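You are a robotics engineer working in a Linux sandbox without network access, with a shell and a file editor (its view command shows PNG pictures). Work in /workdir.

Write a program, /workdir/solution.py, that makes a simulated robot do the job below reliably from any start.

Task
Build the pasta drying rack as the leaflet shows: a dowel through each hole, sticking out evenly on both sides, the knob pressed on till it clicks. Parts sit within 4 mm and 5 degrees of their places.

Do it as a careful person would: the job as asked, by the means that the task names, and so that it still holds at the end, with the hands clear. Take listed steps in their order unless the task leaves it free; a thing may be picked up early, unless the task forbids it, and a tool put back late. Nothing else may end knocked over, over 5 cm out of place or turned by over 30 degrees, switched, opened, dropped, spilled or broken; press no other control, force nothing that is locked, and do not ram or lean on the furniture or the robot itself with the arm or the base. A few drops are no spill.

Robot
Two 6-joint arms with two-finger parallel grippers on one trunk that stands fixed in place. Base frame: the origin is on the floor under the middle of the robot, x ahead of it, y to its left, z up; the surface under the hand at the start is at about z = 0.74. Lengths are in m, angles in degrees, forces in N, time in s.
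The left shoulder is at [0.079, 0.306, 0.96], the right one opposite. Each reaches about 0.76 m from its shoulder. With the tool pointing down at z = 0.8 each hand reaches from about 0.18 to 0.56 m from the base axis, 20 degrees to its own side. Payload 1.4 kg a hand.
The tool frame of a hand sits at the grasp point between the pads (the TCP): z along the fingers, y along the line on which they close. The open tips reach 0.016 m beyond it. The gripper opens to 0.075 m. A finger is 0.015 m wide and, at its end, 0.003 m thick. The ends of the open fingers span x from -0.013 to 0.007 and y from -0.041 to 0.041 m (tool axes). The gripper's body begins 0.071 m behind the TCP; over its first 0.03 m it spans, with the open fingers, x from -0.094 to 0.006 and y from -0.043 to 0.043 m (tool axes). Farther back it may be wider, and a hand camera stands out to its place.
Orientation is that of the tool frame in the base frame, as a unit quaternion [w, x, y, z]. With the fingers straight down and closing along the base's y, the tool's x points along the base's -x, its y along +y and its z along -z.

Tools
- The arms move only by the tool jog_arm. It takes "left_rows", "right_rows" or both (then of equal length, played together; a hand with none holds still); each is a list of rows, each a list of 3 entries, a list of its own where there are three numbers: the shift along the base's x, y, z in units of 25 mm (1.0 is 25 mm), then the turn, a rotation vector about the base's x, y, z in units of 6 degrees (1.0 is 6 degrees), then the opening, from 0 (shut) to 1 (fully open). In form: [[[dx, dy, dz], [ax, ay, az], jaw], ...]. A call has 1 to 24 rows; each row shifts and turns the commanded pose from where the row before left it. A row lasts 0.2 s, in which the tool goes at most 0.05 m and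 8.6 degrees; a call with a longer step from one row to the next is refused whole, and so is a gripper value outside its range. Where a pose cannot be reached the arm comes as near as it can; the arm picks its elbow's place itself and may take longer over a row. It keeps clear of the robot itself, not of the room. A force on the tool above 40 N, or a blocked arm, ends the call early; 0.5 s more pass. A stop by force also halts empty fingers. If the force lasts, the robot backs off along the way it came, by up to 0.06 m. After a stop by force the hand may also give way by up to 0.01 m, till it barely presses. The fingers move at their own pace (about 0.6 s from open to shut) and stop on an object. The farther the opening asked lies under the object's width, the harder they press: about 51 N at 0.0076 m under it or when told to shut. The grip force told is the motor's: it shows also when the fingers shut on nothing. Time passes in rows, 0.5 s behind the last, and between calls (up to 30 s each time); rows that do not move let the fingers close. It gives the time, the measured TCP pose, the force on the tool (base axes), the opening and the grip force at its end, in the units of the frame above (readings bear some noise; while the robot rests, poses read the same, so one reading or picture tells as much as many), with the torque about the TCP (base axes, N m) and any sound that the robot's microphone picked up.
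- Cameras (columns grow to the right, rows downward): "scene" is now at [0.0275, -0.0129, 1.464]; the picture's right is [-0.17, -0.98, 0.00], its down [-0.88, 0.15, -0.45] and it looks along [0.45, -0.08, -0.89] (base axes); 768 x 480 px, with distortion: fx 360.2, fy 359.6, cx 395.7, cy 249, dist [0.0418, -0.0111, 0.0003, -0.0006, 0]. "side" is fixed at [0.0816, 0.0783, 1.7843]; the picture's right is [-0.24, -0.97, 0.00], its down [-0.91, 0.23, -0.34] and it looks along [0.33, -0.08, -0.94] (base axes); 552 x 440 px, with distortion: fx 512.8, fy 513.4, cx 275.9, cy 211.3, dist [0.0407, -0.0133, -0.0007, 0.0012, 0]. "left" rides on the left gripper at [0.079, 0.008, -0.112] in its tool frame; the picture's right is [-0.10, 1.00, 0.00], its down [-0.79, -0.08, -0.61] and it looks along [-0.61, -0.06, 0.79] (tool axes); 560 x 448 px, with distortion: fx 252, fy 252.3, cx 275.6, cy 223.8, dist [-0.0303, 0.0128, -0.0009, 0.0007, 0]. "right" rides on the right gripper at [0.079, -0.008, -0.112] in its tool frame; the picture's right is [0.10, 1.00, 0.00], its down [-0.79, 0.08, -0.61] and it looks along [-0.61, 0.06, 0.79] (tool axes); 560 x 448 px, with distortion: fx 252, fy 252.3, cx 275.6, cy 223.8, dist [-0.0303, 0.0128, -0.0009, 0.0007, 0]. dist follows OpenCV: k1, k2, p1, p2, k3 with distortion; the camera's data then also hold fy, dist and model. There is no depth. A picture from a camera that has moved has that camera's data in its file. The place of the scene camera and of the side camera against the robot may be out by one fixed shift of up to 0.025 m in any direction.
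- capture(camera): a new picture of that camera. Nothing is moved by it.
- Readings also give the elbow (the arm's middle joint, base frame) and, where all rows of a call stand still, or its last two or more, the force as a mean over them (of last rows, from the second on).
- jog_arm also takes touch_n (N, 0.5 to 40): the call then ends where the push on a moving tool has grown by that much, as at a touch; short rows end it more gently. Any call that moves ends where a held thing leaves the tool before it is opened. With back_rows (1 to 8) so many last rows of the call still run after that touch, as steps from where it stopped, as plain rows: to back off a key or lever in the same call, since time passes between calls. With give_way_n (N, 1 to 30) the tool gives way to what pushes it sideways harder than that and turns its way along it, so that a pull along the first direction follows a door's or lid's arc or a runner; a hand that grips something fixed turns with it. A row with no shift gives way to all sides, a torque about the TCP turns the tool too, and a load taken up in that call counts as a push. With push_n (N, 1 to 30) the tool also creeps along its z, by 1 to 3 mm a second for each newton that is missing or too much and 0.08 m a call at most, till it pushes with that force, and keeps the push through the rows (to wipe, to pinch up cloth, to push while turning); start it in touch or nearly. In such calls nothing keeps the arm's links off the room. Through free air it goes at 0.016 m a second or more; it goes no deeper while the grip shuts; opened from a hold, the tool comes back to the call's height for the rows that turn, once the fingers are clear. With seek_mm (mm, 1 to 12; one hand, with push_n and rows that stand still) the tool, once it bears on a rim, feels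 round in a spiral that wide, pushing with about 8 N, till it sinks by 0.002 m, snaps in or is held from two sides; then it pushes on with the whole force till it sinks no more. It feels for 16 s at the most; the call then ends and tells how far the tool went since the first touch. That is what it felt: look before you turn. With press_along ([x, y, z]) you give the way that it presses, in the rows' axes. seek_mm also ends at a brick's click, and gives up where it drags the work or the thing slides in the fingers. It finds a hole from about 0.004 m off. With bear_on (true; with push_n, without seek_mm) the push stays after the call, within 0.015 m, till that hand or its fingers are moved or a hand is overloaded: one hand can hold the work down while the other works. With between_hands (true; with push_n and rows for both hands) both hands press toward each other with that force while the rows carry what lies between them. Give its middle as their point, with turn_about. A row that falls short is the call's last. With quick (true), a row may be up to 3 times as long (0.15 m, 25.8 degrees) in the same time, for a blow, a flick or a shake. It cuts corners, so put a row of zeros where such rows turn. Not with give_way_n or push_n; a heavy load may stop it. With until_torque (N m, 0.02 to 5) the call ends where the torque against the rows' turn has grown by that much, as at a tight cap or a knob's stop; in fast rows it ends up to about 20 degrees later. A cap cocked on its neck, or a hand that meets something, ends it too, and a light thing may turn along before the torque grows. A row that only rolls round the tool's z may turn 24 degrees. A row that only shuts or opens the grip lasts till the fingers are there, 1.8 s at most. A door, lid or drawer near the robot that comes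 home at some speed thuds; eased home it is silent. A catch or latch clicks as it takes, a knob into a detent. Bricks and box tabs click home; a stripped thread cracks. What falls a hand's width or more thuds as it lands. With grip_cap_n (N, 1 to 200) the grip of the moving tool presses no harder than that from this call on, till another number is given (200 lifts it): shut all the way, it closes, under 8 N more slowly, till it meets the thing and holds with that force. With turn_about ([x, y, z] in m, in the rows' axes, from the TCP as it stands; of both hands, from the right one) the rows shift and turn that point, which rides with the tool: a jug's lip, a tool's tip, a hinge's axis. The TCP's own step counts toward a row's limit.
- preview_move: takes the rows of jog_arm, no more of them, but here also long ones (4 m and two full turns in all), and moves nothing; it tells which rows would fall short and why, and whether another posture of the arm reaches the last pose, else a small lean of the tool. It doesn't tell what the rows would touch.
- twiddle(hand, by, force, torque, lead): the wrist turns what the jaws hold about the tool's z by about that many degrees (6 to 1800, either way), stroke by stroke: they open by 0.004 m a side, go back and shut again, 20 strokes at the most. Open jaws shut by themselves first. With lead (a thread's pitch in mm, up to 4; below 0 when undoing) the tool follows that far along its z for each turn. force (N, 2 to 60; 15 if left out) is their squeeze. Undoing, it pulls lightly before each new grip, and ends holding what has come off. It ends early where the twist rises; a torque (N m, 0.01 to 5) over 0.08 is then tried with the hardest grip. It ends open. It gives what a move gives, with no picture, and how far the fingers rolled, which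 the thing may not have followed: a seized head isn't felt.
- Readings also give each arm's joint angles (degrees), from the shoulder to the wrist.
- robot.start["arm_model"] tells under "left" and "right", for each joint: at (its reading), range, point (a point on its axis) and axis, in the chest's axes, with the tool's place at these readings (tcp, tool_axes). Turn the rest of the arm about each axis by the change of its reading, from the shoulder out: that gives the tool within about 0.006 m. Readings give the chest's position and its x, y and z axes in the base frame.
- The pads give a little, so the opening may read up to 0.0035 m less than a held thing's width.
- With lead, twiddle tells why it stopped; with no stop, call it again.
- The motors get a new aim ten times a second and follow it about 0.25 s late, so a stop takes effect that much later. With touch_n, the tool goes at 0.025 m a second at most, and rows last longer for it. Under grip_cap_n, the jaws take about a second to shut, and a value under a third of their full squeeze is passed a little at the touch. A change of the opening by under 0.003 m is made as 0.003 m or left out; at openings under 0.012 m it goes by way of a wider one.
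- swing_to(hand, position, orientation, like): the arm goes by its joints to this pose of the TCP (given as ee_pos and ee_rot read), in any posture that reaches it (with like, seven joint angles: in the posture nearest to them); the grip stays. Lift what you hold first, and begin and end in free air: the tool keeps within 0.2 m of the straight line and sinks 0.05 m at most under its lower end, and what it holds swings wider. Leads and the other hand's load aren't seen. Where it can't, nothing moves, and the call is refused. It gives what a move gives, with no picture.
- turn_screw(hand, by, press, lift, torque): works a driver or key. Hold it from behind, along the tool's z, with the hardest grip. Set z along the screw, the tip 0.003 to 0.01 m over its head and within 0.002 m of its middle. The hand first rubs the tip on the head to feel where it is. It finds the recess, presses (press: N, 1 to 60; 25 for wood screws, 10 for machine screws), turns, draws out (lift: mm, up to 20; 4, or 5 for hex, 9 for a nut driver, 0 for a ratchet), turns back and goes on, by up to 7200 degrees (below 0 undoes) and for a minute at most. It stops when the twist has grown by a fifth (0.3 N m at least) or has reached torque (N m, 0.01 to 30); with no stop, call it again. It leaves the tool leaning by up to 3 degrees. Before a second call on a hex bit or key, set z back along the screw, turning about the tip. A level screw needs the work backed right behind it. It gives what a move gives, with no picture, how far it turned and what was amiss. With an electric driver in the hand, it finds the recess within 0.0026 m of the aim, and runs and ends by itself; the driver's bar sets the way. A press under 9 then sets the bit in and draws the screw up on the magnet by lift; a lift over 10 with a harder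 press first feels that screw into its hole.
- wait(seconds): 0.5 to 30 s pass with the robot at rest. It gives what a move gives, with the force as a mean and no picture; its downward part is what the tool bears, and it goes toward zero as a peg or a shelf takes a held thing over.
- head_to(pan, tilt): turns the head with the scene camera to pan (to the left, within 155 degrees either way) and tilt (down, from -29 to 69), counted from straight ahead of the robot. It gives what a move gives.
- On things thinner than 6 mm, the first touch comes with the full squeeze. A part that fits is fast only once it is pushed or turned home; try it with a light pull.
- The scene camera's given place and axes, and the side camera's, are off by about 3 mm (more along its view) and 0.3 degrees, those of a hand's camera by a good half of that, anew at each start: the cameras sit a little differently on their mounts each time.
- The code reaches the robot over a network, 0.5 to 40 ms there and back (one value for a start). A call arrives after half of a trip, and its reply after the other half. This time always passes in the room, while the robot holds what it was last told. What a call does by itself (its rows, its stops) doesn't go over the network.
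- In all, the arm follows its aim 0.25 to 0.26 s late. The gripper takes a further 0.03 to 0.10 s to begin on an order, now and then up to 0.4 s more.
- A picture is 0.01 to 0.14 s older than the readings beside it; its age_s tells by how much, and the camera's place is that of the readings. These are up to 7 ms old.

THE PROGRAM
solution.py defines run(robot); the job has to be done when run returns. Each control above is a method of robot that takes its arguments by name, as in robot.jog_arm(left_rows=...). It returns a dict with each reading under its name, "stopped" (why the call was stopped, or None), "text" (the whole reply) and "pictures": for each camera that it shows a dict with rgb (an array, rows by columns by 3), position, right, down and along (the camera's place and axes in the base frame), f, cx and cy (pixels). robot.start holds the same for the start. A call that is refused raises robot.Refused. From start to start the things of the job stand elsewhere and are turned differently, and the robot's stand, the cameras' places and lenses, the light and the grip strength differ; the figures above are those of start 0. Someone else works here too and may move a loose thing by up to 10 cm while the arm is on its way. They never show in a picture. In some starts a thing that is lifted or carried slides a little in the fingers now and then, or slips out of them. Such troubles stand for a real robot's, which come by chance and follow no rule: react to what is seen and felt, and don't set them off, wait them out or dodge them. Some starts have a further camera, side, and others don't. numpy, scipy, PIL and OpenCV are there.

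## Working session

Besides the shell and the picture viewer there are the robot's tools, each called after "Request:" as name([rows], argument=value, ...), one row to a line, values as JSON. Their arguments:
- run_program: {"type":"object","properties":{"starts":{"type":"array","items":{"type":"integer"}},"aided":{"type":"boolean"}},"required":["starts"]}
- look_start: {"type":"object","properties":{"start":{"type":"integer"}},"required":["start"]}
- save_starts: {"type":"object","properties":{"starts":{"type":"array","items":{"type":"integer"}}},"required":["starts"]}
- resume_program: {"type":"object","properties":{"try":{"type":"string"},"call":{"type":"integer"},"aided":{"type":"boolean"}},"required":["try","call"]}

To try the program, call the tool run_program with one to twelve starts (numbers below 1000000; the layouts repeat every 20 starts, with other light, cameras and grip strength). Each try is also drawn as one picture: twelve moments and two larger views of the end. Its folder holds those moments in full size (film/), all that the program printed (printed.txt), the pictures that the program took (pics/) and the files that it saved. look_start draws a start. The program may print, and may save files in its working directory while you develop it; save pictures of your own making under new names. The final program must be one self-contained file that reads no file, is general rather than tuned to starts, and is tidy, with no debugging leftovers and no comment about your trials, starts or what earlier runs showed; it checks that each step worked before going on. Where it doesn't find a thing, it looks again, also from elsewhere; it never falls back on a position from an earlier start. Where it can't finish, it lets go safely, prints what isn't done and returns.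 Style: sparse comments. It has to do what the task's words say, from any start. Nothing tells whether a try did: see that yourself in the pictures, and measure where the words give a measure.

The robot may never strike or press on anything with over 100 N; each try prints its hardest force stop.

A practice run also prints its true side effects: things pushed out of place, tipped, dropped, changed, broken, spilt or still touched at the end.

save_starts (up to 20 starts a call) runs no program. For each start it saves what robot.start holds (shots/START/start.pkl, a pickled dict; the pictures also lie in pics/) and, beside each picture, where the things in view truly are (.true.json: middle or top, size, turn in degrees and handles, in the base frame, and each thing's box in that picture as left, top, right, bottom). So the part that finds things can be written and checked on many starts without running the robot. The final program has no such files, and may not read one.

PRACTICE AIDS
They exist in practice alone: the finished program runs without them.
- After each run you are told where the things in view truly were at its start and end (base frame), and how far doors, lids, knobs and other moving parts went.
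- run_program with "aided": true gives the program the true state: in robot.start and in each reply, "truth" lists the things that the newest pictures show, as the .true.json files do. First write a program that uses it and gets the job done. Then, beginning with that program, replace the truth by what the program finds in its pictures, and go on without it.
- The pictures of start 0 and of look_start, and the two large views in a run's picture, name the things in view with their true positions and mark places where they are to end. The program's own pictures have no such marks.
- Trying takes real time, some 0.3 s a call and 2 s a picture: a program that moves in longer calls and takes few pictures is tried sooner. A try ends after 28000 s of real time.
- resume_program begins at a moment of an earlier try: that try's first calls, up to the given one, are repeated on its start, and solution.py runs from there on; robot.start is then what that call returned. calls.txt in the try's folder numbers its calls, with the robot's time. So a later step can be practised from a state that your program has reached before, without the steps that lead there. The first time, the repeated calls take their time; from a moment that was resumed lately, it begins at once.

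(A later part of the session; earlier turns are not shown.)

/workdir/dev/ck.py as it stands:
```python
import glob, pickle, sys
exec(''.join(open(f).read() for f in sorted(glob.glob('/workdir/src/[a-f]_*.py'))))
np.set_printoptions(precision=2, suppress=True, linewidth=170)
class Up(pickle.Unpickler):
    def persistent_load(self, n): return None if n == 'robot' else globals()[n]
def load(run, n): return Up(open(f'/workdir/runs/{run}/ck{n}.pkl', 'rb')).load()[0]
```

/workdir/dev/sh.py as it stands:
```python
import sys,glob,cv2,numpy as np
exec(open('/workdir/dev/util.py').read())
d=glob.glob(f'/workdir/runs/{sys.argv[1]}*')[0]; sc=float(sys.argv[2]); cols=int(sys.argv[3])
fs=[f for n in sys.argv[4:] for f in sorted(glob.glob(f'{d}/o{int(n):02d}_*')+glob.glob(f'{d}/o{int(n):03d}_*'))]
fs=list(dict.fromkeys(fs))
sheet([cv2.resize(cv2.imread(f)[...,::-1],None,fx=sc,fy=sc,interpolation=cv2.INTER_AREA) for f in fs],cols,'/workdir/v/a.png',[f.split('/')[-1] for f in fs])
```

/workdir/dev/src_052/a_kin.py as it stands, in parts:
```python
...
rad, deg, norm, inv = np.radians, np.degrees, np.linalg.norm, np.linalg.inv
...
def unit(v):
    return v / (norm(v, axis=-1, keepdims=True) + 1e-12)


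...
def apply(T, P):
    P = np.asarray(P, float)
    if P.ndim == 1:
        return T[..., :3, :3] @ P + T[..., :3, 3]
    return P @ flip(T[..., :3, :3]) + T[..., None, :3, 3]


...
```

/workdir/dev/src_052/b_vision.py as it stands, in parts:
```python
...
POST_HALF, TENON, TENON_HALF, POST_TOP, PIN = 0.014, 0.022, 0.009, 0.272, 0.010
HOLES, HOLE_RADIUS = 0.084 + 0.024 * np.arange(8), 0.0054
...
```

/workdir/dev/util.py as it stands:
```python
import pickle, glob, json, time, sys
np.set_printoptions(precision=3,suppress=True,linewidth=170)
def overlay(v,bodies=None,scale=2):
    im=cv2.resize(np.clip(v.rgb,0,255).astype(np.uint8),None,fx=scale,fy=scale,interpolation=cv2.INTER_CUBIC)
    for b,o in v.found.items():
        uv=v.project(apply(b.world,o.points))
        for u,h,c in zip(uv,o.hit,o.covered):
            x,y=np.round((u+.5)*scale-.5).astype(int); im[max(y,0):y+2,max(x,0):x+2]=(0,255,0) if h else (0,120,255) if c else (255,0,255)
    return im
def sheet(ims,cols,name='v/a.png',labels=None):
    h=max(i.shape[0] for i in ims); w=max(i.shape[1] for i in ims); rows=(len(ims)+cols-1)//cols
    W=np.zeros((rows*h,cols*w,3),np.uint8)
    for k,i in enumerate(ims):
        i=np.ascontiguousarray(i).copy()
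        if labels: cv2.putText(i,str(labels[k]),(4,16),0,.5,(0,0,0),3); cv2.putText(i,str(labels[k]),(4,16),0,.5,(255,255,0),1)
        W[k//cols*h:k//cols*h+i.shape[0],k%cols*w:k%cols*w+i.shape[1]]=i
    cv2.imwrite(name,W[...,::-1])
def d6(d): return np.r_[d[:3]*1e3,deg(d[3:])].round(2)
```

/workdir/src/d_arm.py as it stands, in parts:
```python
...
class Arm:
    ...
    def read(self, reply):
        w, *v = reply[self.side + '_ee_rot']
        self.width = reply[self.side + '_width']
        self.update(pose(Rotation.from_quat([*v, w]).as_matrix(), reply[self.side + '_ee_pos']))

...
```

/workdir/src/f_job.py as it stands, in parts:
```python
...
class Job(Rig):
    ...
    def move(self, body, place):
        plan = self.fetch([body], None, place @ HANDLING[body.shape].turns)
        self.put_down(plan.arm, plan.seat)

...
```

```bash
cd /workdir; for s in 32 38; do echo == $s; grep -h "TRUE\|REGRIP\| slide \|STEP 16" runs/054_start$s/log.txt | sed 's/post \[[^]]*\]//; s/slide .* \([^ ]* [^ ]* [^ ]*\) foot/slide..\1 foot/' | cut -c1-170; done
```

```text
== 32
 244.3  slide..17(1.9/0.3) 2(2.2/1.3) 1(-2.0/-0.3) foot [-0.6  0.9 -0.1]
 247.2    TRUE  0:1.4 | est -0.2
 319.1  slide..38(1.8/0.2) 17(1.7/0.2) 1(1.6/0.1) foot [-0.5 -0.8  0.1]
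 321.9    TRUE  0:1.4 1:0.0 | est -0.4 -0.6
 396.4  slide..40(1.9/0.4) 20(2.0/0.6) 0(2.1/0.4) foot [-0.1  0.8 -0.2]
 399.3    TRUE  0:1.4 1:0.0 2:2.8 | est -0.3 -0.9 0.8
 463.4  slide..36(1.8/0.4) 14(1.7/0.3) 1(1.6/0.3) foot [-0.6  0.3 -0.1]
 466.3    TRUE  0:1.4 1:0.0 2:2.1 3:0.0 | est -0.2 -0.9 1.3 -0.2
 535.3  slide..37(1.6/0.4) 17(1.8/0.5) 2(-1.9/-0.4) foot [-1.1  0.4  0.1]
 538.1    TRUE  0:1.4 1:-0.7 2:2.1 3:-0.7 4:0.0 | est -0.3 -0.9 1.6 -0.4 0.7
 617.0  slide..1(1.6/-0.5) 2(1.6/-0.4) 1(1.7/-0.3) foot [-0.9  0.4  0. ]
 620.3    TRUE  0:1.4 1:0.0 2:2.1 3:-1.4 4:0.7 5:-0.7 | est -0.2 -0.9 1.6 0.1 0.7 0.2
 691.2  slide..0(0.8/-0.4) 3(1.1/0.1) 1(1.3/0.1) foot [0.4 0.2 0. ]
 694.0    TRUE  0:1.4 1:0.0 2:2.8 3:-1.4 4:1.4 5:-1.4 6:-2.1 | est 0.3 -1.0 1.8 -0.1 0.7 -0.2 -2.1
 765.0  slide..15(1.6/0.6) 1(0.7/-0.6) 1(0.8/-0.5) foot [-0.9  0.7 -0.1]
 768.3    TRUE  0:1.4 1:0.0 2:2.8 3:-1.4 4:1.4 5:-2.1 6:-2.8 7:0.7 | est 0.6 -1.0 1.8 -1.0 0.7 -0.3 -2.4 0.4
 768.3 STEP 16 even_out
 839.4  REGRIP [ 2.8   2.9  -0.03]
 866.2  slide..5(1.4/-0.4) 2(1.7/-0.2) 0(1.7/-0.3) foot [ 0.3 -0.2 -0. ]
 890.3  REGRIP [ 1.71  1.74 -0.01]
 910.2  slide 2(1.2/0.2) 1(1.5/0.3) 0(-1.4/-0.3) foot [ 0.1 -0.1  0. ]
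 932.6  REGRIP [-1.63 -1.65  0.01]
 961.3  slide 1(1.2/-0.3) 0(1.3/-0.2) foot [ 0.4 -0.2 -0.1]
1043.3  REGRIP [ 2.52 -2.48 -0.01]
1066.8  slide 3(1.3/0.2) 0(1.2/0.2) foot [0.  0.2 0.2]
1124.8    TRUE  0:1.4 1:0.0 2:2.8 3:-1.4 4:0.0 5:-0.7 6:0.7 7:0.0 | est 1.3 -0.6 1.0 -1.7 1.1 -1.4 0.5 -0.5
1240.8    TRUE  0:1.4 1:0.0 2:2.8 3:-1.4 4:0.0 5:-1.4 6:0.0 7:0.0 | est 1.3 -0.5 1.1 -1.6 1.1 -1.4 0.6 -0.4
1291.2    TRUE  0:1.4 1:0.0 2:2.8 3:-1.4 4:0.0 5:-1.4 6:0.0 7:0.0 | est 1.0 -1.2 1.9 -2.3 0.0 -2.2 0.1 -1.4
1299.0    TRUE  0:1.4 1:0.0 2:2.8 3:-1.4 4:0.0 5:-1.4 6:0.0 7:0.0 | est 1.0 -1.2 1.9 -2.3 0.0 -2.2 0.1 -1.4
== 38
 236.0  slide..37(1.7/-0.1) 16(1.6/0.2) 1(1.5/-0.2) foot [ 0.3 -0.2  0. ]
 238.9    TRUE  0:0.7 | est -0.0
 304.3  slide..39(1.9/1.2) 16(1.5/0.2) 1(1.5/0.1) foot [ 0.4  0.2 -0. ]
 307.2    TRUE  0:0.7 1:0.0 | est 0.4 -0.8
 366.0  slide..42(1.7/1.4) 19(1.6/0.3) 1(-1.2/0.1) foot [-0.1  0.1  0.1]
 368.9    TRUE  0:0.0 1:0.7 2:2.2 | est 0.3 -0.7 0.7
 432.1  slide..39(1.5/0.1) 17(1.2/0.1) 0(1.2/0.0) foot [0.  0.5 0.1]
 435.0    TRUE  0:0.7 1:0.0 2:2.1 3:0.0 | est 0.8 -0.3 1.1 1.2
 500.3  slide..40(1.6/1.4) 16(1.5/-0.1) 1(-1.2/0.1) foot [-0.7  0.2  0.1]
 503.2    TRUE  0:0.0 1:1.4 2:0.7 3:2.1 4:0.7 | est 0.6 -0.2 0.8 1.0 0.1
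 613.5  slide..37(1.3/0.2) 16(1.1/0.2) 1(-1.3/-0.1) foot [-0.1  0.4  0.1]
 616.4    TRUE  0:0.7 1:2.1 2:2.1 3:4.2 4:0.7 5:2.1 | est 0.6 -0.1 1.0 1.6 0.0 1.8
 687.0  slide..37(1.5/0.1) 17(1.5/0.0) 0(1.4/0.0) foot [-0.1 -0.   0.3]
 689.9    TRUE  0:0.7 1:1.4 2:1.4 3:4.2 4:-2.1 5:1.4 6:2.8 | est 0.6 -0.0 0.8 1.7 -0.1 1.9 2.0
 750.0  slide..38(1.6/-0.0) 17(1.3/-0.0) 1(-1.3/0.0) foot [ 1.4  0.8 -0.1]
 752.9    TRUE  0:0.7 1:1.4 2:0.7 3:4.2 4:-2.1 5:0.0 6:2.8 7:2.1 | est 0.6 0.2 0.8 1.9 -0.1 1.7 2.4 0.9
 752.9 STEP 16 even_out
 825.5  REGRIP [-2.94  2.87  0.  ]
 847.8  slide 3(1.1/0.0) 1(1.4/0.0) foot [ 0.  0. -0.]
 872.5  REGRIP [-1.82  1.79  0.  ]
 902.7  slide..4(1.1/-0.1) 5(1.5/0.3) 0(1.6/0.1) foot [ 0.  -0.1  0.1]
 929.4  REGRIP [-1.72 -1.74 -0.  ]
 960.2  slide 2(1.5/0.0) 1(1.6/0.0) 0(1.6/0.0) foot [-0.1 -0.3  0.2]
1033.3  REGRIP [ 2.11  2.14 -0.  ]
1063.3  slide 2(0.7/0.3) foot [0. 0. 0.]
1111.1    TRUE  0:0.7 1:1.4 2:1.4 3:-1.4 4:-0.7 5:-1.4 6:0.0 7:-1.4 | est 0.3 1.7 0.9 -1.2 -0.8 -1.3 -0.2 -1.2
1203.1    TRUE  0:0.0 1:2.8 2:0.7 3:-0.7 4:-1.4 5:-0.7 6:-0.7 7:-0.7 | est 0.3 1.7 0.9 -1.2 -0.8 -1.3 -0.3 -1.2
1246.9    TRUE  0:0.0 1:2.8 2:0.7 3:-0.7 4:-1.4 5:-0.7 6:-0.7 7:-0.7 | est 0.5 2.1 0.5 -1.8 -1.5 -1.0 -0.2 -2.1
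1254.5    TRUE  0:0.0 1:2.8 2:0.7 3:-0.7 4:-1.4 5:-0.7 6:-0.7 7:-0.7 | est 0.5 2.1 0.5 -1.8 -1.5 -1.0 -0.2 -2.1
```

```bash
cd /workdir; grep -h "TRUE\|STEP 1[6-9]" runs/054_start24/log.txt | cut -c1-100; cat > dev/an41.py <<'E'
exec(open('/workdir/dev/ck.py').read())
for d in sorted(sum([glob.glob(f'/workdir/runs/{r}_start*') for r in sys.argv[1:]], [])):
    try: rec = pickle.load(open(d + '/rec.pkl', 'rb'))
    except Exception: continue
    out = []
    for r in rec[-4:]:
        if 'p' not in r['things'] or 'f' not in r['things']: continue
        P, F = r['things']['p'][0], r['things']['f'][0]
        out.append((inv(F) @ P)[:2, 2] @ F[:2, :2].T * 280)
    t = {o['name']: np.array(o['centre']) for r in rec[-4:] for o in r['views'][0][6]}
    print(d[-11:], 'est', *np.round(out, 1), 'true', (t['red knob'] - t['rack foot']) * 1e3 if 'red knob' in t and 'rack foot' in t else '')
E
python dev/an41.py 035 037 054
```

```text
 263.6    TRUE post [315. -28. 889.] 0:-0.7 | est -1.5
 335.5    TRUE post [315. -27. 889.] 0:-1.4 1:-0.7 | est -1.9 1.2
 403.1    TRUE post [314. -27. 889.] 0:-0.7 1:0.7 2:-3.5 | est -1.6 0.7 -3.0
 469.7    TRUE post [314. -27. 889.] 0:-0.7 1:0.0 2:-2.8 3:0.0 | est -1.6 0.4 -3.1 3.1
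 535.6    TRUE post [314. -27. 889.] 0:-0.7 1:0.0 2:-2.8 3:0.0 4:0.7 | est -1.4 0.3 -2.8 2.2 0.9
 596.3    TRUE post [314. -27. 889.] 0:0.0 1:0.0 2:-2.8 3:-0.7 4:0.0 5:-1.4 | est -1.4 0.3 -2.9 1.1 
 700.2    TRUE post [314. -27. 889.] 0:-0.7 1:0.0 2:-2.8 3:-0.7 4:1.4 5:-1.4 6:1.4 | est -1.4 0.1 -2
 767.6    TRUE post [314. -27. 889.] 0:0.0 1:0.0 2:-2.1 3:-0.7 4:1.4 5:-2.1 6:1.4 7:-0.7 | est -1.4 
 767.6 STEP 16 even_out
 908.0    TRUE post [314. -27. 889.] 0:-0.7 1:0.0 2:-1.4 3:-0.7 4:1.4 5:-1.4 6:1.4 7:-0.7 | est -0.6
 908.0 STEP 17 press_knob
1050.4    TRUE post [313. -26. 889.] 0:-0.7 1:0.7 2:-1.4 3:-0.7 4:1.4 5:-2.8 6:0.7 7:-1.4 | est -0.6
1050.4 STEP 18 even_out
1086.9    TRUE post [313. -26. 889.] 0:-0.7 1:0.7 2:-1.4 3:-0.7 4:1.4 5:-2.8 6:0.7 7:-1.4 | est -0.8
1086.9 STEP 19 get_ready
1093.1    TRUE post [313. -26. 889.] 0:-0.7 1:0.7 2:-1.4 3:-0.7 4:1.4 5:-2.8 6:0.7 7:-1.4 | est -0.8
/035_start1 est [ 0.6 -0.2] [ 0.6 -0.2] [ 0.7 -0.1] [ 0.7 -0.1] true [-140.   24.    1.]
/035_start3 est [-0.6 -1.3] [-1.4 -0.7] [-2.  -1.2] [-1.6  0.3] true [  0.   0. 281.]
/035_start5 est [-1.3 -0. ] [0.1 0.9] [-1.2 -0. ] [0.8 1.3] true [  0.   0. 281.]
/035_start6 est [ 0.4 -1.3] [-1.7 -1.2] [-1.4 -0.8] [-0.8 -0.2] true [  0.   1. 281.]
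/035_start7 est [ 1.3 -1.6] [-0.6 -0.4] [-0.3 -0.8] [ 1.  -0.2] true [  0.   0. 281.]
/035_start8 est [ 1.1 -2.5] [ 1.3 -2.6] [-0.   0.9] [-0.7 -0.4] true [ -1.   0. 281.]
037_start29 est [ -2.1 -12.6] [ -2.1 -12.6] true [-228.   75.  -51.]
037_start30 est [-0.5 -2.7] [-0.9 -2.1] [-1.2 -2.2] [-0.4 -1.2] true [ -2.  -1. 282.]
037_start31 est [ 0.5 -1. ] [0.4 0. ] [0.3 0.4] [-0.1  1.9] true [  0.   0. 281.]
037_start32 est [19.5  5.1] [19.5  5.1] [21.6  7. ] [21.6  7. ] true [-106.  -91.    1.]
037_start33 est [1.3 0.5] [ 0.4 -2.7] [0.7 0.1] [ 0.6 -0.4] true [  0.   0. 281.]
037_start34 est [-0.6 -1.2] [-0.9 -0.6] [-1.5 -1.2] [ 0.5 -0.3] true [  0.   0. 281.]
037_start35 est [ 0.8 -0.9] [-0.5 -0.5] [-0.5 -0.1] [0.1 0.1] true [  0.   0. 281.]
037_start36 est [ 0.2 -1.9] [ 0.1 -0.9] [-0.5 -0.5] [0.7 0.6] true [ -1.   0. 281.]
054_start20 est [ 0.6 -0.5] [-0.1 -1.5] [ 0.1 -0.4] [ 0.4 -0.1] true [  0.   0. 281.]
054_start21 est [ 1.1 -1. ] [ 2.1 -0.5] [ 0.5 -0.4] [1.9 1.7] true [  0.   0. 281.]
054_start22 est [3.2 1.7] [3.  2.1] [3.3 1.7] [2.3 2.2] true [  4.   3. 282.]
054_start24 est [-1.  0.] [-1.2  3.2] [-1.6  0.3] [-2.  5.] true [ -2.   2. 282.]
054_start29 est [0.7 0.3] [ 0.6 -1. ] [-0.9  0. ] [0.2 0.6] true [  0.   0. 281.]
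054_start32 est [ 0.9 -1.2] [0.4 0.4] [ 0.7 -0.1] [0.9 0.5] true [  0.   0. 281.]
054_start37 est [-1.1  1.5] [-1.4  1.5] [-0.4  1.2] [-0.8  0.5] true [ -1.   0. 281.]
054_start38 est [ 1.  -1.1] [-0.  -0.5] [1.5 2.2] [-0.4  0.2] true [  0.   0. 281.]
054_start39 est [ 0.2 -0.5] [-0.5 -0.4] [-0.4 -1.3] [1.1 0.4] true [  0.   0. 281.]
```

```bash
cd /workdir; cat > dev/an42.py <<'E'
exec(open('/workdir/dev/ck.py').read())
rec = pickle.load(open(f'/workdir/runs/{sys.argv[1]}/rec.pkl', 'rb'))
for r in rec:
    if r['step'] != 17 or r['things']['k'][1] not in ('left', 'right'): continue
    t = {o['name']: np.array(o['centre']) for v in r['views'] for o in v[6]}
    K, P = r['things']['k'][0], r['things']['p'][0]
    top = apply(P, POST_TOP * Z)
    if not all(k in t for k in ('red knob', 'rack post', 'rack foot')): continue
    lean = (t['rack post'] - t['rack foot'])[:2] / (0.889 - 0.759)
    ttop = np.r_[t['rack foot'][:2] + lean * (1.02 - .759), 1.02]
    print(r['views'][0][2], '%.1f' % r['t'], r['where'][0][:8].ljust(8), 'est', ((K[:3, 3] - top) * 1e3).round(1), 'tilt', deg(K[:2, 2]).round(1), 'lean', deg(P[:2, 2]).round(1), '| true', ((t['red knob'] - ttop) * 1e3).round(0), 'post-foot', ((t['rack post'] - t['rack foot']) * 1e3)[:2].round(0))
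E
python dev/an42.py 054_start24; python dev/sh.py 054_start24 0.6 3 255 257 275 276 295 296
```

```text
245 926.7 <lambda> est [ -78.3  143.9 -214.9] tilt [ 0.1 -1.2] lean [0.  0.7] | true [ -70.  149. -216.] post-foot [0. 0.]
247 931.5 enter    est [-0.4  2.  40.9] tilt [ 0.2 -0.2] lean [-0.1  0.1] | true [ 0.  2. 42.] post-foot [0. 0.]
249 935.5 line_up  est [-0.6  2.1 41.2] tilt [ 0.6 -0.5] lean [-0.   0.1] | true [ 0.  2. 42.] post-foot [0. 0.]
251 936.9 line_up  est [ 1.2  0.3 35.1] tilt [0.4 0.3] lean [-0.   0.1] | true [ 2.  0. 36.] post-foot [0. 0.]
253 942.5 line_up  est [ 1.2  0.2 34.9] tilt [0.4 0.4] lean [-0.   0.1] | true [ 1.  0. 35.] post-foot [0. 0.]
255 944.0 approach est [-0.6 -0.2 28.9] tilt [0.4 0.4] lean [-0.   0.1] | true [-1.  0. 29.] post-foot [0. 0.]
257 950.3 stir_in  est [-0.8 -1.1 25.7] tilt [-1.4  2.4] lean [ 1.1 -0.9] | true [-2. -1. 27.] post-foot [ 3. -3.]
259 952.1 enter    est [ 0.9 -1.7 35.2] tilt [-0.4  0.9] lean [0.2 0. ] | true [ 1.  0. 36.] post-foot [ 0. -1.]
261 954.2 line_up  est [ 0.7 -1.5 35.3] tilt [-0.7  1.1] lean [0.1 0.1] | true [ 1. -2. 36.] post-foot [0. 0.]
263 955.6 line_up  est [-0.5 -0.2 35.9] tilt [ 0.3 -0. ] lean [0.1 0.1] | true [-1. -1. 36.] post-foot [0. 0.]
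265 961.8 line_up  est [-0.4 -0.3 36.3] tilt [ 0.4 -0. ] lean [0.  0.3] | true [ 0. -1. 37.] post-foot [0. 0.]
267 963.7 approach est [-1.6  0.9 27.9] tilt [ 1.1 -1. ] lean [0.  0.3] | true [-1.  1. 29.] post-foot [0. 0.]
269 965.2 approach est [-0.5 -0.3 27.1] tilt [ 1.2 -1.2] lean [0.  0.3] | true [-1.  0. 28.] post-foot [0. 0.]
271 966.7 approach est [ 1.7 -0.9 29.9] tilt [ 1.2 -1. ] lean [0.  0.3] | true [ 2. -1. 31.] post-foot [0. 0.]
273 968.1 approach est [ 0.6  0.5 27.3] tilt [ 1.4 -1.4] lean [0.  0.3] | true [ 1.  0. 28.] post-foot [0. 0.]
275 974.5 stir_in  est [ 1.6  1.1 21.5] tilt [ 2.7 -3.8] lean [0.1 0.2] | true [-1.  1. 18.] post-foot [ 1. -1.]
277 977.1 enter    est [ 0.3  0.7 33.3] tilt [ 2.  -6.1] lean [0.1 0.2] | true [ 1.  0. 34.] post-foot [0. 0.]
279 979.4 line_up  est [ 0.4  0.5 33.5] tilt [ 1.  -5.7] lean [-0.   0.2] | true [ 1.  0. 34.] post-foot [0. 0.]
281 980.9 line_up  est [-0.9  1.2 34.1] tilt [-0.2 -0.5] lean [0.  0.3] | true [-1.  0. 35.] post-foot [0. 0.]
283 982.2 line_up  est [-0.6  0.1 35.3] tilt [0.  0.4] lean [0.  0.3] | true [ 0. -1. 36.] post-foot [0. 0.]
285 987.1 line_up  est [-0.2 -0.  35.2] tilt [0.3 0.2] lean [0.1 0.3] | true [ 0. -1. 36.] post-foot [0. 0.]
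287 988.7 approach est [ 1.2 -0.3 29.9] tilt [0.3 0.2] lean [0.1 0.3] | true [ 1. -1. 31.] post-foot [0. 0.]
289 990.0 approach est [ 1.1 -0.3 27.2] tilt [ 0.4 -0. ] lean [0.1 0.3] | true [ 1.  0. 28.] post-foot [0. 0.]
291 991.4 approach est [ 0.9 -0.2 28.3] tilt [ 0.4 -0. ] lean [0.1 0.3] | true [ 1.  0. 29.] post-foot [0. 0.]
293 992.7 approach est [ 0.6 -0.1 28.7] tilt [ 0.8 -0.2] lean [0.1 0.3] | true [ 1.  0. 30.] post-foot [0. 0.]
295 998.9 stir_in  est [-1.6  0.5 25.6] tilt [-0.6  1.7] lean [ 1.1 -0.8] | true [-3.  1. 27.] post-foot [ 3. -3.]
297 1008.6 recover  est [-3.8  4.7 27.6] tilt [0.5 0.2] lean [ 1.1 -0.8] | true [ 0.  1. 28.] post-foot [ 0. -1.]
298 1010.3 enter    est [ 5.  -6.8 44. ] tilt [ 0.9 -0.9] lean [0.2 0.1] | true [ 5. -5. 45.] post-foot [ 0. -1.]
300 1017.0 line_up  est [ 5.1 -6.9 44.5] tilt [ 1.2 -0.9] lean [0.2 0.1] | true [ 5. -6. 45.] post-foot [ 0. -1.]
302 1018.5 line_up  est [-0.4 -0.1 33.8] tilt [ 0.9 -0.6] lean [0.2 0.1] | true [ 0.  2. 35.] post-foot [ 0. -1.]
304 1019.8 line_up  est [-0.6 -0.6 36.1] tilt [0.3 0.1] lean [0.2 0.1] | true [-1.  1. 37.] post-foot [ 0. -1.]
306 1024.7 line_up  est [-0.7 -0.4 36.1] tilt [0.3 0.1] lean [0.1 0.2] | true [-1.  1. 37.] post-foot [ 0. -1.]
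308 1026.3 approach est [-0.4  0.1 29.3] tilt [0.5 0.1] lean [0.1 0.2] | true [ 0.  2. 30.] post-foot [ 0. -1.]
310 1032.6 stir_in  est [-0.5  1.6 18.7] tilt [0.1 0.6] lean [ 0.4 -0.2] | true [-1.  1. 20.] post-foot [ 1. -1.]
```

View /workdir/v/a.png

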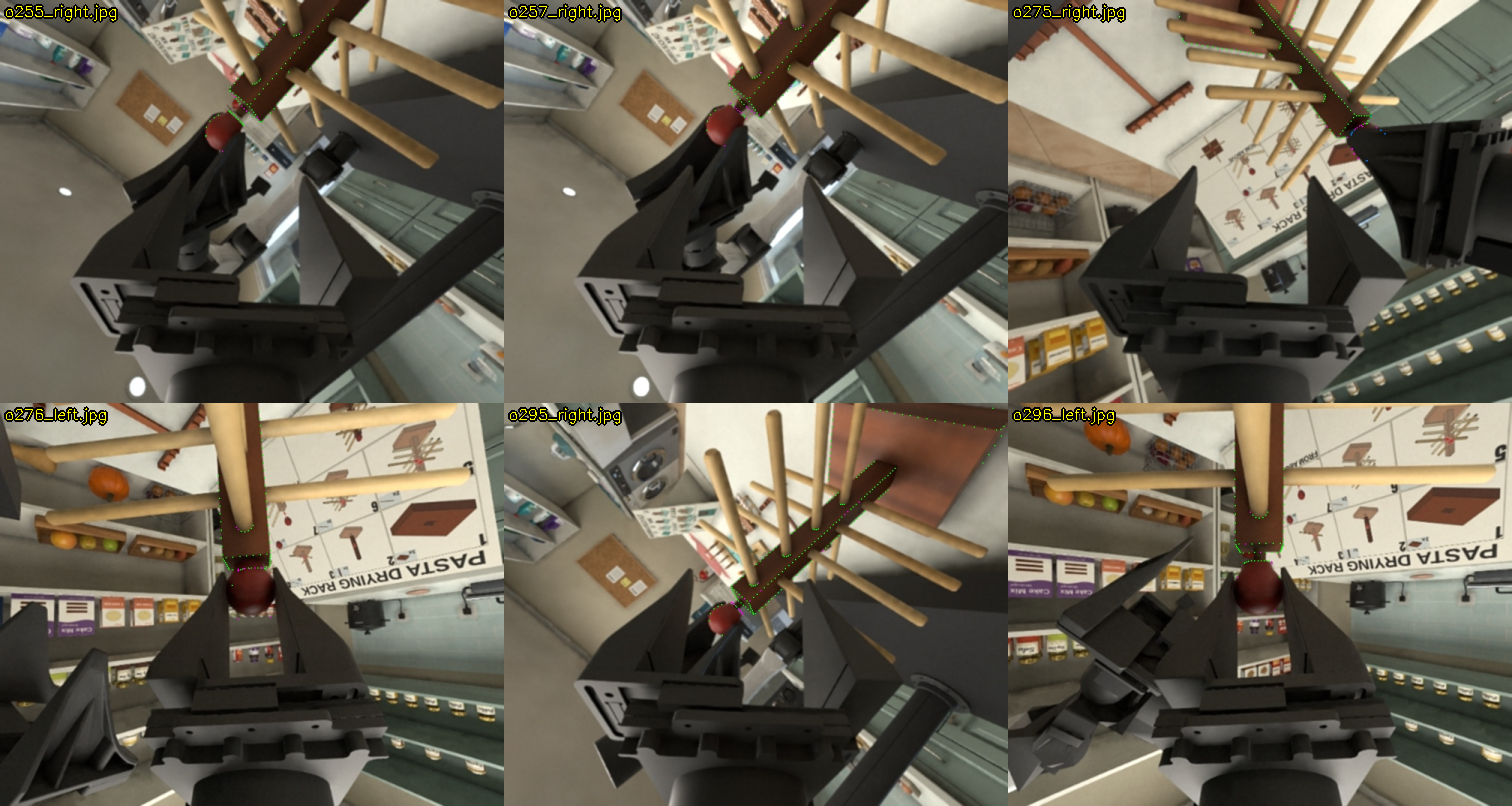

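```bash
cd /workdir; python dev/sh.py 054_start22 0.8 3 216 218 220 222 224 225; grep -n "checkpoint 13" runs/054_start22/log.txt; awk '$0 ~ /^ *(6[3-9][0-9]|7[0-9][0-9])/' runs/054_start22/calls.txt | sed -n '1,3p' | cut -c1-200; grep -n " 80[0-9]\.[0-9]\| 81[0-9]\.[0-9]\| 82[01]\.[0-9]" runs/054_start22/calls.txt | cut -c1-170
```

```text
247: 672.7 checkpoint 13 call 526 cpu 80
630 836.9 s preview_move
631 840.8 s jog_arm
632 840.8 s capture
610:610 800.6 s jog_arm
611:611 800.6 s capture
612:612 805.8 s jog_arm
613:613 805.8 s capture
614:614 807.1 s jog_arm
615:615 808.8 s jog_arm
616:616 810.8 s wait
617:617 810.9 s preview_move
618:618 816.2 s jog_arm
619:619 817.7 s jog_arm
620:620 817.8 s preview_move
621:621 821.3 s jog_arm
622:622 821.3 s capture
```

View /workdir/v/a.png

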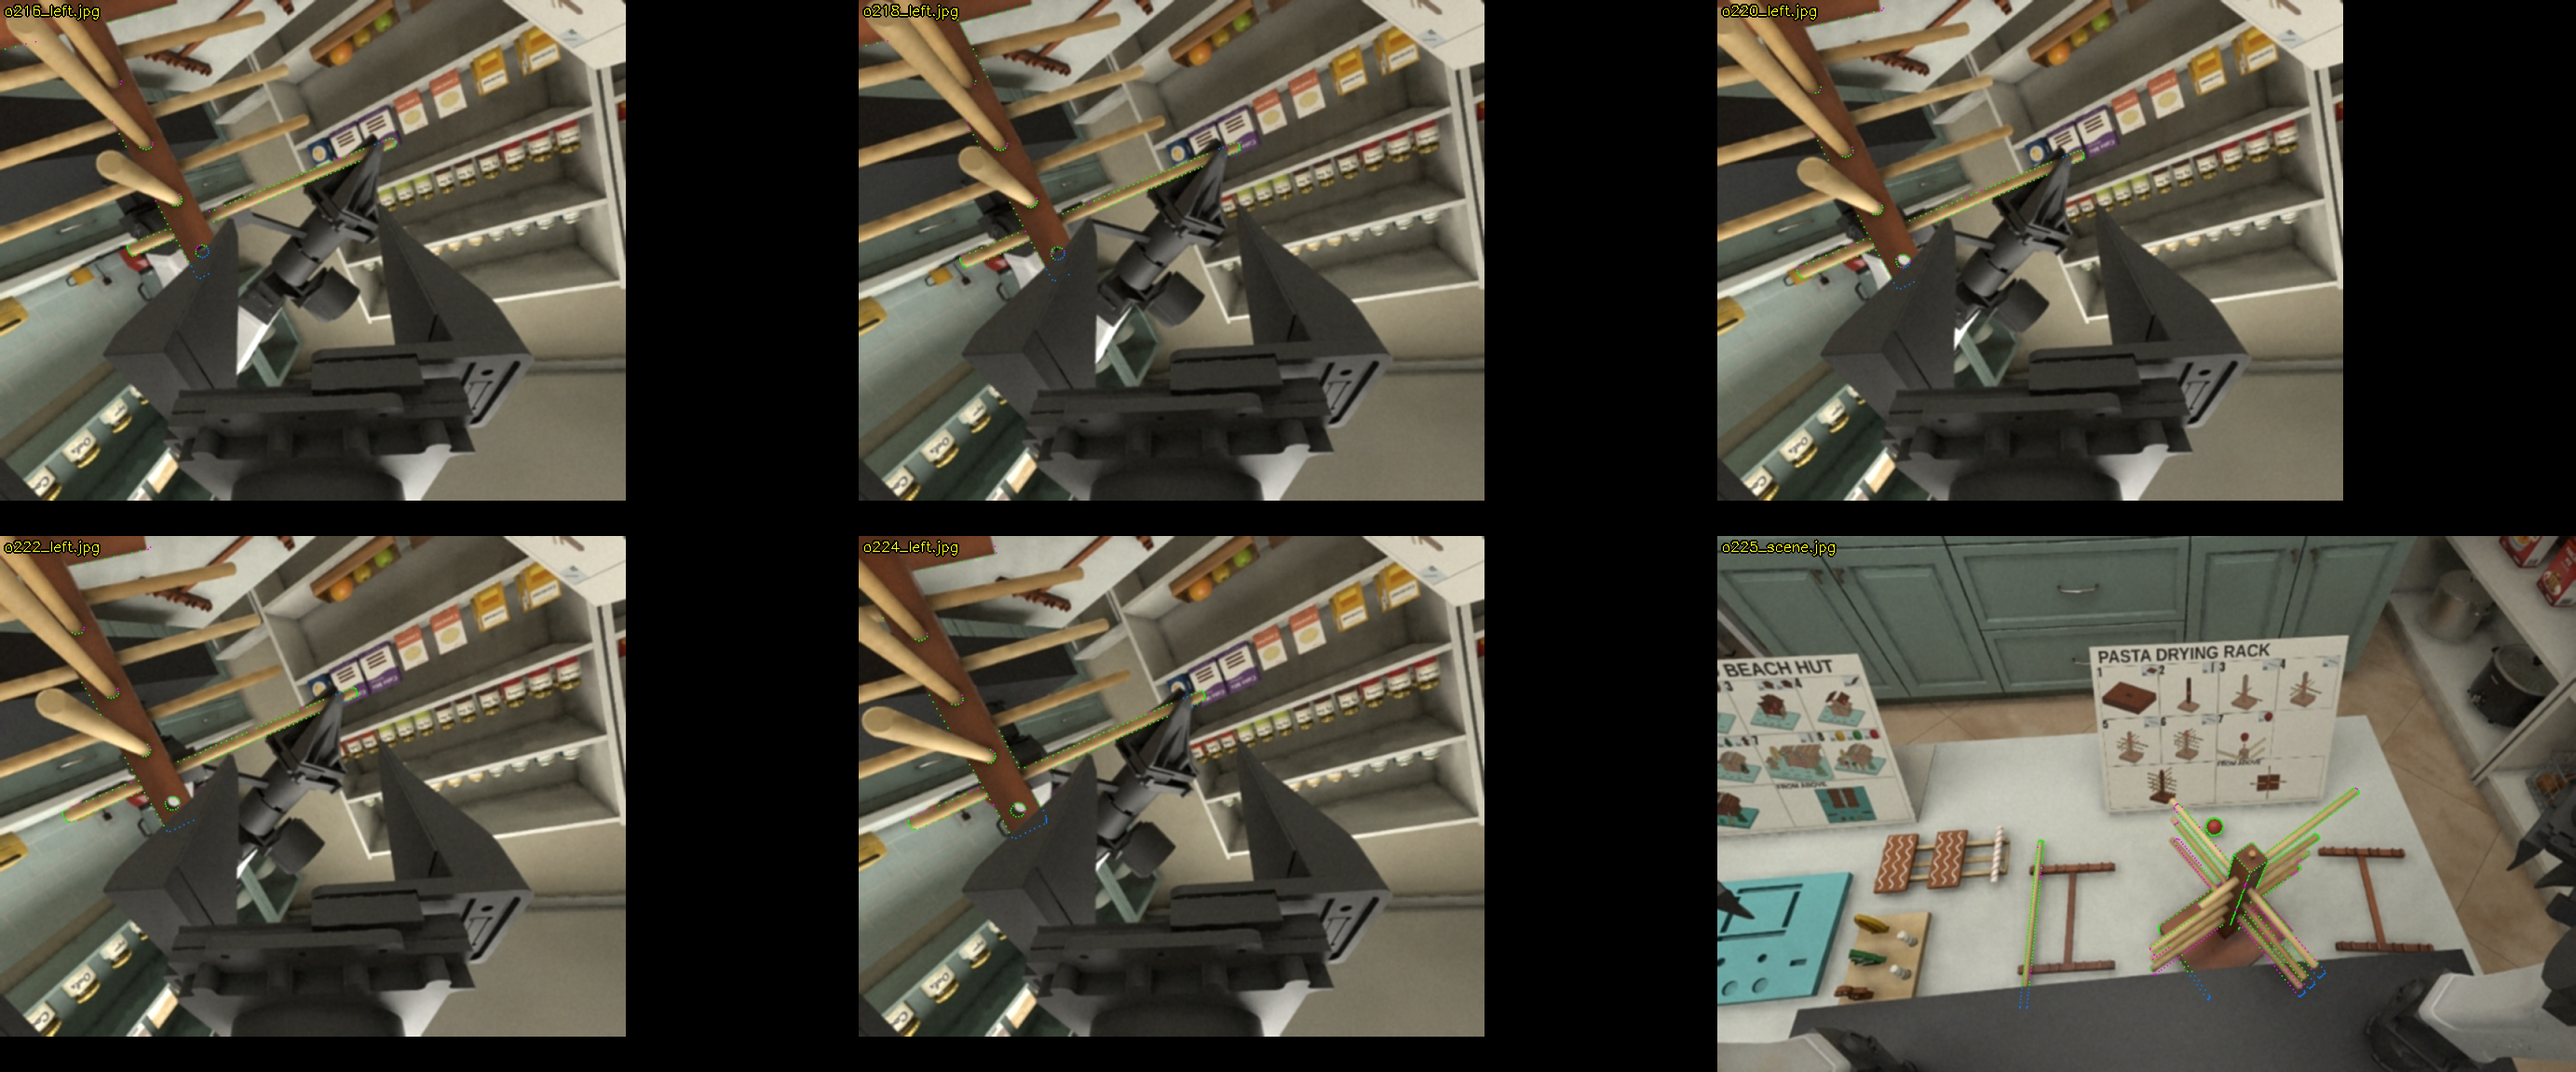

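```bash
cd /workdir; cat dev/exp20.py; ls -t dev/exp*.py | head -8; cat dev/exp18.py; python - <<'E'
import pickle
exec(open('/workdir/dev/ck.py').read())
rec = pickle.load(open('/workdir/runs/054_start22/rec.pkl','rb'))
for r in rec:
    if 213 <= r['views'][0][2] <= 224: print(r['views'][0][:3], r['t'])
E
```

```text
def centre(self, k, arm):
    dowel = self.holes[k]; bodies = [dowel, self.post, self.foot]; way = unit(self.offset(k) * [1, 1, 0])
    if dowel.world[:3, 0] @ way < 0: dowel.T = dowel.T @ spin(Z, 180)
    G.own = 0
    def roll(): D = dowel.world; return deg(np.arctan2(np.cross(Z, D[:3, 2]) @ D[:3, 0], D[2, 2]))
    def off(): return self.offset(k) @ way
    def look():
        self.jostle(); self.belief.loosen(self.foot, spread([3, 0, 0], 0, np.c_[way, np.cross(Z, way), Z])); self.slacken(dowel, 0.3, 0.15)
        self.belief.pin(dowel, self.post, apply(self.post.world, HOLES[k] * Z), 0.0005)
        self.observe([self.picture(arm.other)], bodies)
    def lean(): return deg(self.post.world[:3, 2] @ np.c_[way, np.cross(Z, way)]).round(1)
    def to(r):
        while abs(r - roll()) > 3:
            T = dowel.world @ spin(X, np.clip(r - roll(), -15, 15)) @ inv(dowel.T)
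            c = arm.comfort(T[None, None], arm.obstacles(beads=arm.other.beads(arm.other.q, loaded=False)), arm.width)[0]
            if c < -3: log('no room', r, c); return False
            arm.line(T); look(); arm.shift(self.steer(arm, k, way, off(), 1e-9), 0.004); look()
        return True
    def test():
        a, l0 = off(), lean(); s = 1 if a > 0.0 else -1
        arm.shift(s * 0.010 * way, 0.003); look(); b, l = off(), lean()
        log('ROLL %.0f own %.0f' % (roll(), roll() + G.own), 'offset %.1f -> %.1f' % (a * 1e3, b * 1e3), 'lean', l0, l, 'FREE' if abs(a - b) > 0.003 else 'TIGHT')
        if abs(a - b) < 0.003: arm.shift(-s * 0.010 * way, 0.003); look()
    arm.shift(-0.008 * way, 0.003); look()
    def goto(o):
        for _ in range(9):
            d = o - off()
            if abs(d) < 0.004: return
            arm.shift(self.steer(arm, k, way, off() + np.clip(d, -0.03, 0.03), 1e-9 if d < 0 else 1e-9), 0.005); look()
    def ratchet(a):
        arm.shift(self.steer(arm, k, way, off(), 1e-9), 0.004); look()
        T, D = dowel.T, dowel.world
        self.belief.attach(dowel, self.post); arm.grip(0.03)
        for f in (1 / 3, 2 / 3, 1): arm.line(D @ spin(X, a * f) @ inv(T))
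        arm.settle(D @ spin(X, a) @ inv(T)); arm.grip(0); dowel.T = dowel.T @ spin(X, a); self.belief.attach(dowel, arm.hand); G.own -= a
        self.slacken(dowel, 1, 0.7); look()
    try:
        for o in (0.1, 0.06, 0.03, 0.0):
            to(30); goto(o)
            for r in (0, -15):
                if to(r): test()
        for n in range(4):
            to(-15); ratchet(45)
            for r in (30, 15, 0, -15):
                if to(r): test()
    except Trouble as e: log(e)
    raise Stop
Job.centre = centre
dev/exp20.py
dev/exp19.py
dev/exp18.py
dev/exp17.py
dev/exp16.py
dev/exp15.py
dev/exp14.py
dev/exp13.py
import pickle
np.set_printoptions(precision=1, suppress=True, linewidth=170)
def run(robot):
    r = [r for r in pickle.load(open(f'/workdir/runs/{RUN}/rec.pkl', 'rb')) if r['views'][0][2] == PIC][0]
    name, side = [(k, p) for k, (T, p) in r['things'].items() if p in ('left', 'right')][0]
    other = 'right' if side == 'left' else 'left'
    D, P = r['things'][name][0], r['things']['p'][0]
    Dh = inv(r['hands'][side]) @ D
    s = np.sign(D[:3, 0] @ (P[:3, 3] - D[:3, 3])); w = unit(D[:3, 0] * s * [1, 1, 0]); F = np.array([w, np.cross(Z, w), Z])
    S = dict(jaw=0)
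    def told(rep):
        q0, *v = rep[side + '_ee_rot']; return pose(Rotation.from_quat([*v, q0]).as_matrix(), rep[side + '_ee_pos'])
    def jog(rows, **kw):
        for k in range(0, len(rows), 24):
            S['rep'] = robot.jog_arm(**{side + '_rows': [[(np.array(d[:3]) / .025).tolist(), (np.array(d[3:]) / 6).tolist(), S['jaw']] for d in rows[k:k + 24]]}, **kw)
            if S['rep']['stopped']: print('stopped', S['rep']['stopped'])
    jog([np.zeros(6)])
    T0 = told(S['rep']); Dt = T0 @ Dh; ax = Dt[:3, 0] * s; about = Dt[:3, 3] - T0[:3, 3]; about -= ax * (about @ ax)
    lat = unit(np.cross(Z, ax)); up = np.cross(ax, lat)
    def report(tag):
        t = robot.capture(camera=other).get('truth', []); g = {}
        for o in t:
            if o['name'] in ('rack post', 'rack foot') or o['name'] == 'long dowel' and o['centre'][2] > .8: g[o['name']] = o
        c = {k: np.array(o['centre']) * 1e3 for k, o in g.items()}
        if len(c) < 3: return print(tag, 'unseen', list(c))
        print('%-14s' % tag, 'd', F @ (c['long dowel'] - c['rack foot']), 'p', (F @ (c['rack post'] - c['rack foot'])), 'foot', F[:2] @ c['rack foot'],
              'in hole %.1f' % (w @ (c['long dowel'] - c['rack foot']) - 0.6 * w @ (c['rack post'] - c['rack foot'])), [g[k]['yaw'] for k in ('long dowel', 'rack post', 'rack foot')],
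              'told', F @ (told(S['rep'])[:3, 3] - T0[:3, 3]) * 1e3)
    def move(a=0, l=0, u=0, roll=0, n=None, tag=None):
        n = n or int(max(abs(a) / 2, abs(l) / 2, abs(u) / 2, abs(roll) / 5)) + 1
        jog([np.r_[(a * ax + l * lat + u * up) / 1000, roll * ax] / n] * n + [np.zeros(6)] * 2, turn_about=about.tolist())
        report(tag or f'a{a} l{l} u{u} r{roll}')
    def pivot(dip=0, yaw=0, at=0.098):
        n = int(max(abs(dip), abs(yaw)) / 0.5) + 1
        jog([np.r_[0, 0, 0, dip * lat + yaw * up] / n] * n + [np.zeros(6)] * 2, turn_about=(Dt[:3, 3] + at * ax - T0[:3, 3]).tolist())
        report(f'dip{dip} yaw{yaw}')
    S['pivot'] = pivot
    report('start')
    script(move, S, jog, report)
(587, 'left', 213) 754.2
(590, 'left', 214) 757.2
(592, 'left', 215) 759.6
(594, 'left', 216) 761.7
(596, 'left', 217) 763.8
(598, 'left', 218) 768.9
(601, 'left', 219) 775.0
(603, 'left', 220) 780.1
(605, 'left', 221) 785.2
(609, 'left', 222) 795.5
(611, 'left', 223) 800.6
(613, 'left', 224) 805.8
```

```bash
cd /workdir; cat > dev/an43.py <<'E'
exec(open('/workdir/dev/ck.py').read())
rec = pickle.load(open(f'/workdir/runs/{sys.argv[1]}/rec.pkl','rb')); a, b, k = map(int, sys.argv[2:5])
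for r in rec:
    if a <= r['views'][0][2] <= b:
        held = [n for n, (T, p) in r['things'].items() if p in ('left', 'right')]
        if not held: continue
        D, P = r['things'][held[0]][0], r['things']['p'][0]
        tr = r['views'][0][6]
        d = min((o for o in tr if o['name'] == 'long dowel'), key=lambda o: abs(o['centre'][2] - D[2, 3]) + .1 * norm(o['centre'][:2] - D[:2, 3]))
        g = {o['name']: o for o in tr}
        if 'rack post' not in g or 'rack foot' not in g: continue
        w = unit(D[:3, 0] * [1, 1, 0]); F = np.array([w, np.cross(Z, w), Z]); f = np.array(g['rack foot']['centre']); p = np.array(g['rack post']['centre'])
        hole = p + (p - f + [0, 0, -.004]) / .13 * (.832 + .024 * k - .889)
        print(r['views'][0][2], 'true d-hole', F @ (d['centre'] - hole) * 1e3, 'p-f', F @ (p - f) * 1e3, 'yaws', d['yaw'], g['rack post']['yaw'], g['rack foot']['yaw'], 'size', d.get('size'),
              '| est d-hole', F @ (D[:3, 3] - apply(P, HOLES[k] * Z)) * 1e3, 'in post', deg(inv(P)[:3, :3] @ D[:3, 0]).round(1), 'roll %.0f' % deg(np.arctan2(np.cross(Z, D[:3, 2]) @ D[:3, 0], D[2, 2])))
E
python dev/an43.py 054_start22 212 224 6
```

```text
212 true d-hole [-158.87   -0.59    4.  ] p-f [  0.7    0.71 134.  ] yaws -46.0 135.0 135.0 size [0.28, 0.01, 0.01] | est d-hole [-157.6     0.01    2.86] in post [ 0.5 57.3 -1.2] roll -44
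213 true d-hole [-139.77   -1.05    4.  ] p-f [  0.7    0.71 134.  ] yaws -46.0 135.0 135.0 size [0.28, 0.01, 0.01] | est d-hole [-138.32    0.43    3.73] in post [ 0.4 57.3 -1.9] roll -45
214 true d-hole [-127.29   -0.24    3.33] p-f [  4.26  -2.8  135.  ] yaws -45.0 135.0 135.0 size [0.28, 0.01, 0.01] | est d-hole [-126.21   -0.08    3.66] in post [ 0.2 57.3 -0.4] roll -45
215 true d-hole [-100.88   -0.89    5.  ] p-f [  0.73  -2.11 134.  ] yaws -46.0 135.0 135.0 size [0.28, 0.01, 0.01] | est d-hole [-101.71    0.09    4.02] in post [ 0.4 57.3 -2. ] roll -45
216 true d-hole [-86.51  -0.61   3.33] p-f [  3.57  -3.5  135.  ] yaws -46.0 135.0 135.0 size [0.28, 0.01, 0.01] | est d-hole [-87.6    0.04   4.  ] in post [ 0.6 57.3 -1. ] roll -46
217 true d-hole [-72.84  -0.79   2.33] p-f [  4.33  -4.15 135.  ] yaws -46.0 134.0 134.0 size [0.28, 0.01, 0.01] | est d-hole [-72.65  -0.07   3.18] in post [ 0.8 57.3 -0.8] roll -47
218 true d-hole [-69.54  -0.82   1.33] p-f [  3.59  -3.48 135.  ] yaws -46.0 134.0 134.0 size [0.28, 0.01, 0.01] | est d-hole [-70.88   0.32   2.36] in post [-0.2 57.3 -0.4] roll -48
219 true d-hole [-66.31   0.73   1.33] p-f [  5.07  -3.36 135.  ] yaws -48.0 134.0 134.0 size [0.28, 0.01, 0.01] | est d-hole [-66.9    0.12   2.85] in post [ 0.2 57.3 -0.1] roll -48
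220 true d-hole [-67.49  -0.12   1.33] p-f [  5.84  -3.99 135.  ] yaws -48.0 132.0 132.0 size [0.28, 0.01, 0.01] | est d-hole [-66.58   0.08   2.58] in post [ 0.6 57.3  0.3] roll -48
221 true d-hole [-67.73  -0.42   1.33] p-f [  5.13  -3.28 135.  ] yaws -48.0 132.0 132.0 size [0.28, 0.01, 0.01] | est d-hole [-66.83   0.23   2.03] in post [ 0.8 57.3  0. ] roll -48
222 true d-hole [-65.59   0.24   0.33] p-f [  2.99  -4.13 135.  ] yaws -48.0 131.0 131.0 size [0.28, 0.01, 0.01] | est d-hole [-66.21   0.26   1.51] in post [-0.3 57.3  0.2] roll -48
223 true d-hole [-66.78   0.25   0.33] p-f [  3.68  -3.38 135.  ] yaws -48.0 131.0 131.0 size [0.28, 0.01, 0.01] | est d-hole [-67.03   0.28   1.21] in post [-1.5 57.3  0.6] roll -48
224 true d-hole [-67.23  -0.45   0.33] p-f [  4.37  -2.63 135.  ] yaws -48.0 131.0 131.0 size [0.28, 0.01, 0.01] | est d-hole [-67.07   0.26   1.1 ] in post [-1.5 57.3  0.8] roll -48
```

```bash
cd /workdir; grep -n "def slide" -A32 dev/src_037/f_job.py | head -50; cat > /tmp/s.py <<'E'
RUN, PIC = '054_start22', 220
def script(move, S, jog, report):
    move(a=-10); move(l=3); move(l=3); move(a=10); move(a=-10); move(u=2); move(a=10); move(a=-10); move(u=-4); move(a=10); move(a=-10); move(u=2)
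    for r in (-15, -15, 45, 15, 15, 15, 15):
        move(roll=r); move(a=10); move(a=-10)
E
cat src/a_kin.py dev/exp18.py /tmp/s.py | sed "s/o\['centre'\]\[2\] > .8: g/o['centre'][2] > .965: g/; s/- 0.6 \* w/- 1.67 * w/" > solution.py; python -m py_compile solution.py
```

```text
410:    def slide(self, arm, k):
411-        """Move the held dowel to the middle, watching whether it runs through the post or takes the rack along."""
412-        dowel, dip, last = self.holes[k], DIP, 0 * X
413-        bodies = [dowel, self.post, self.foot]
414-        for _ in range(16):
415-            before = self.offset(k)
416-            way, step = unit(before * [1, 1, 0]), min(norm(before), 0.025)
417-            if norm(before) < (0.001 if before @ last > 0 else 0.0017):
418-                return arm.shift(self.steer(arm, k, way, 0, 0), 0.002)
419-            if way @ last <= 0:
420-                arm.shift(self.steer(arm, k, way, norm(before), dip), 0.004, 0)
421-            arm.shift(self.steer(arm, k, way, norm(before) - step, dip)[:3], 0.005)
422-            self.jostle()
423-            self.belief.loosen(self.foot, spread([200 * step, 0, 0], 0, np.c_[way, np.cross(Z, way), Z]))
424-            self.slacken(dowel, 0.3, 0.15)
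425-            astray = self.observe([self.picture(arm.other)], bodies)
426-            lag, last = step if astray else step - (before - self.offset(k)) @ way, way
427-            if lag > 0.011:
428-                arm.shift(-lag * way, 0.005)
429-                self.jostle()
430-                self.confirm([arm.other], bodies)
431-                dip, last = min(dip + 1, 4), 0 * X
432-        raise Trouble(f'dowel {k + 1} sticks in its hole')
433-
434-    def regrip(self, k):
435-        """Take hold of the dowel in hole k near its longer end, with the other hand's camera watching."""
436-        dowel, how, d = self.holes[k], HANDLING[DOWEL], self.offset(k)
437-        if dowel.world[:3, 0] @ d < 0:
438-            dowel.T = dowel.T @ spin(Z, 180)
439-        grasps = (spin(X, np.arange(0, 360, 15))[:, None] @ how.grasps).reshape(-1, 4, 4)
440-        T = shift(np.outer([0, 0.5, 1], d)) @ (dowel.world @ grasps)[:, None]
441-        T = np.concatenate([T, T[:, ::2] @ shift(-HOVER * Z)], 1)
442-        comfort = np.array([arm.comfort(T, arm.obstacles([dowel]), how.opening) for arm in self.arms])
```

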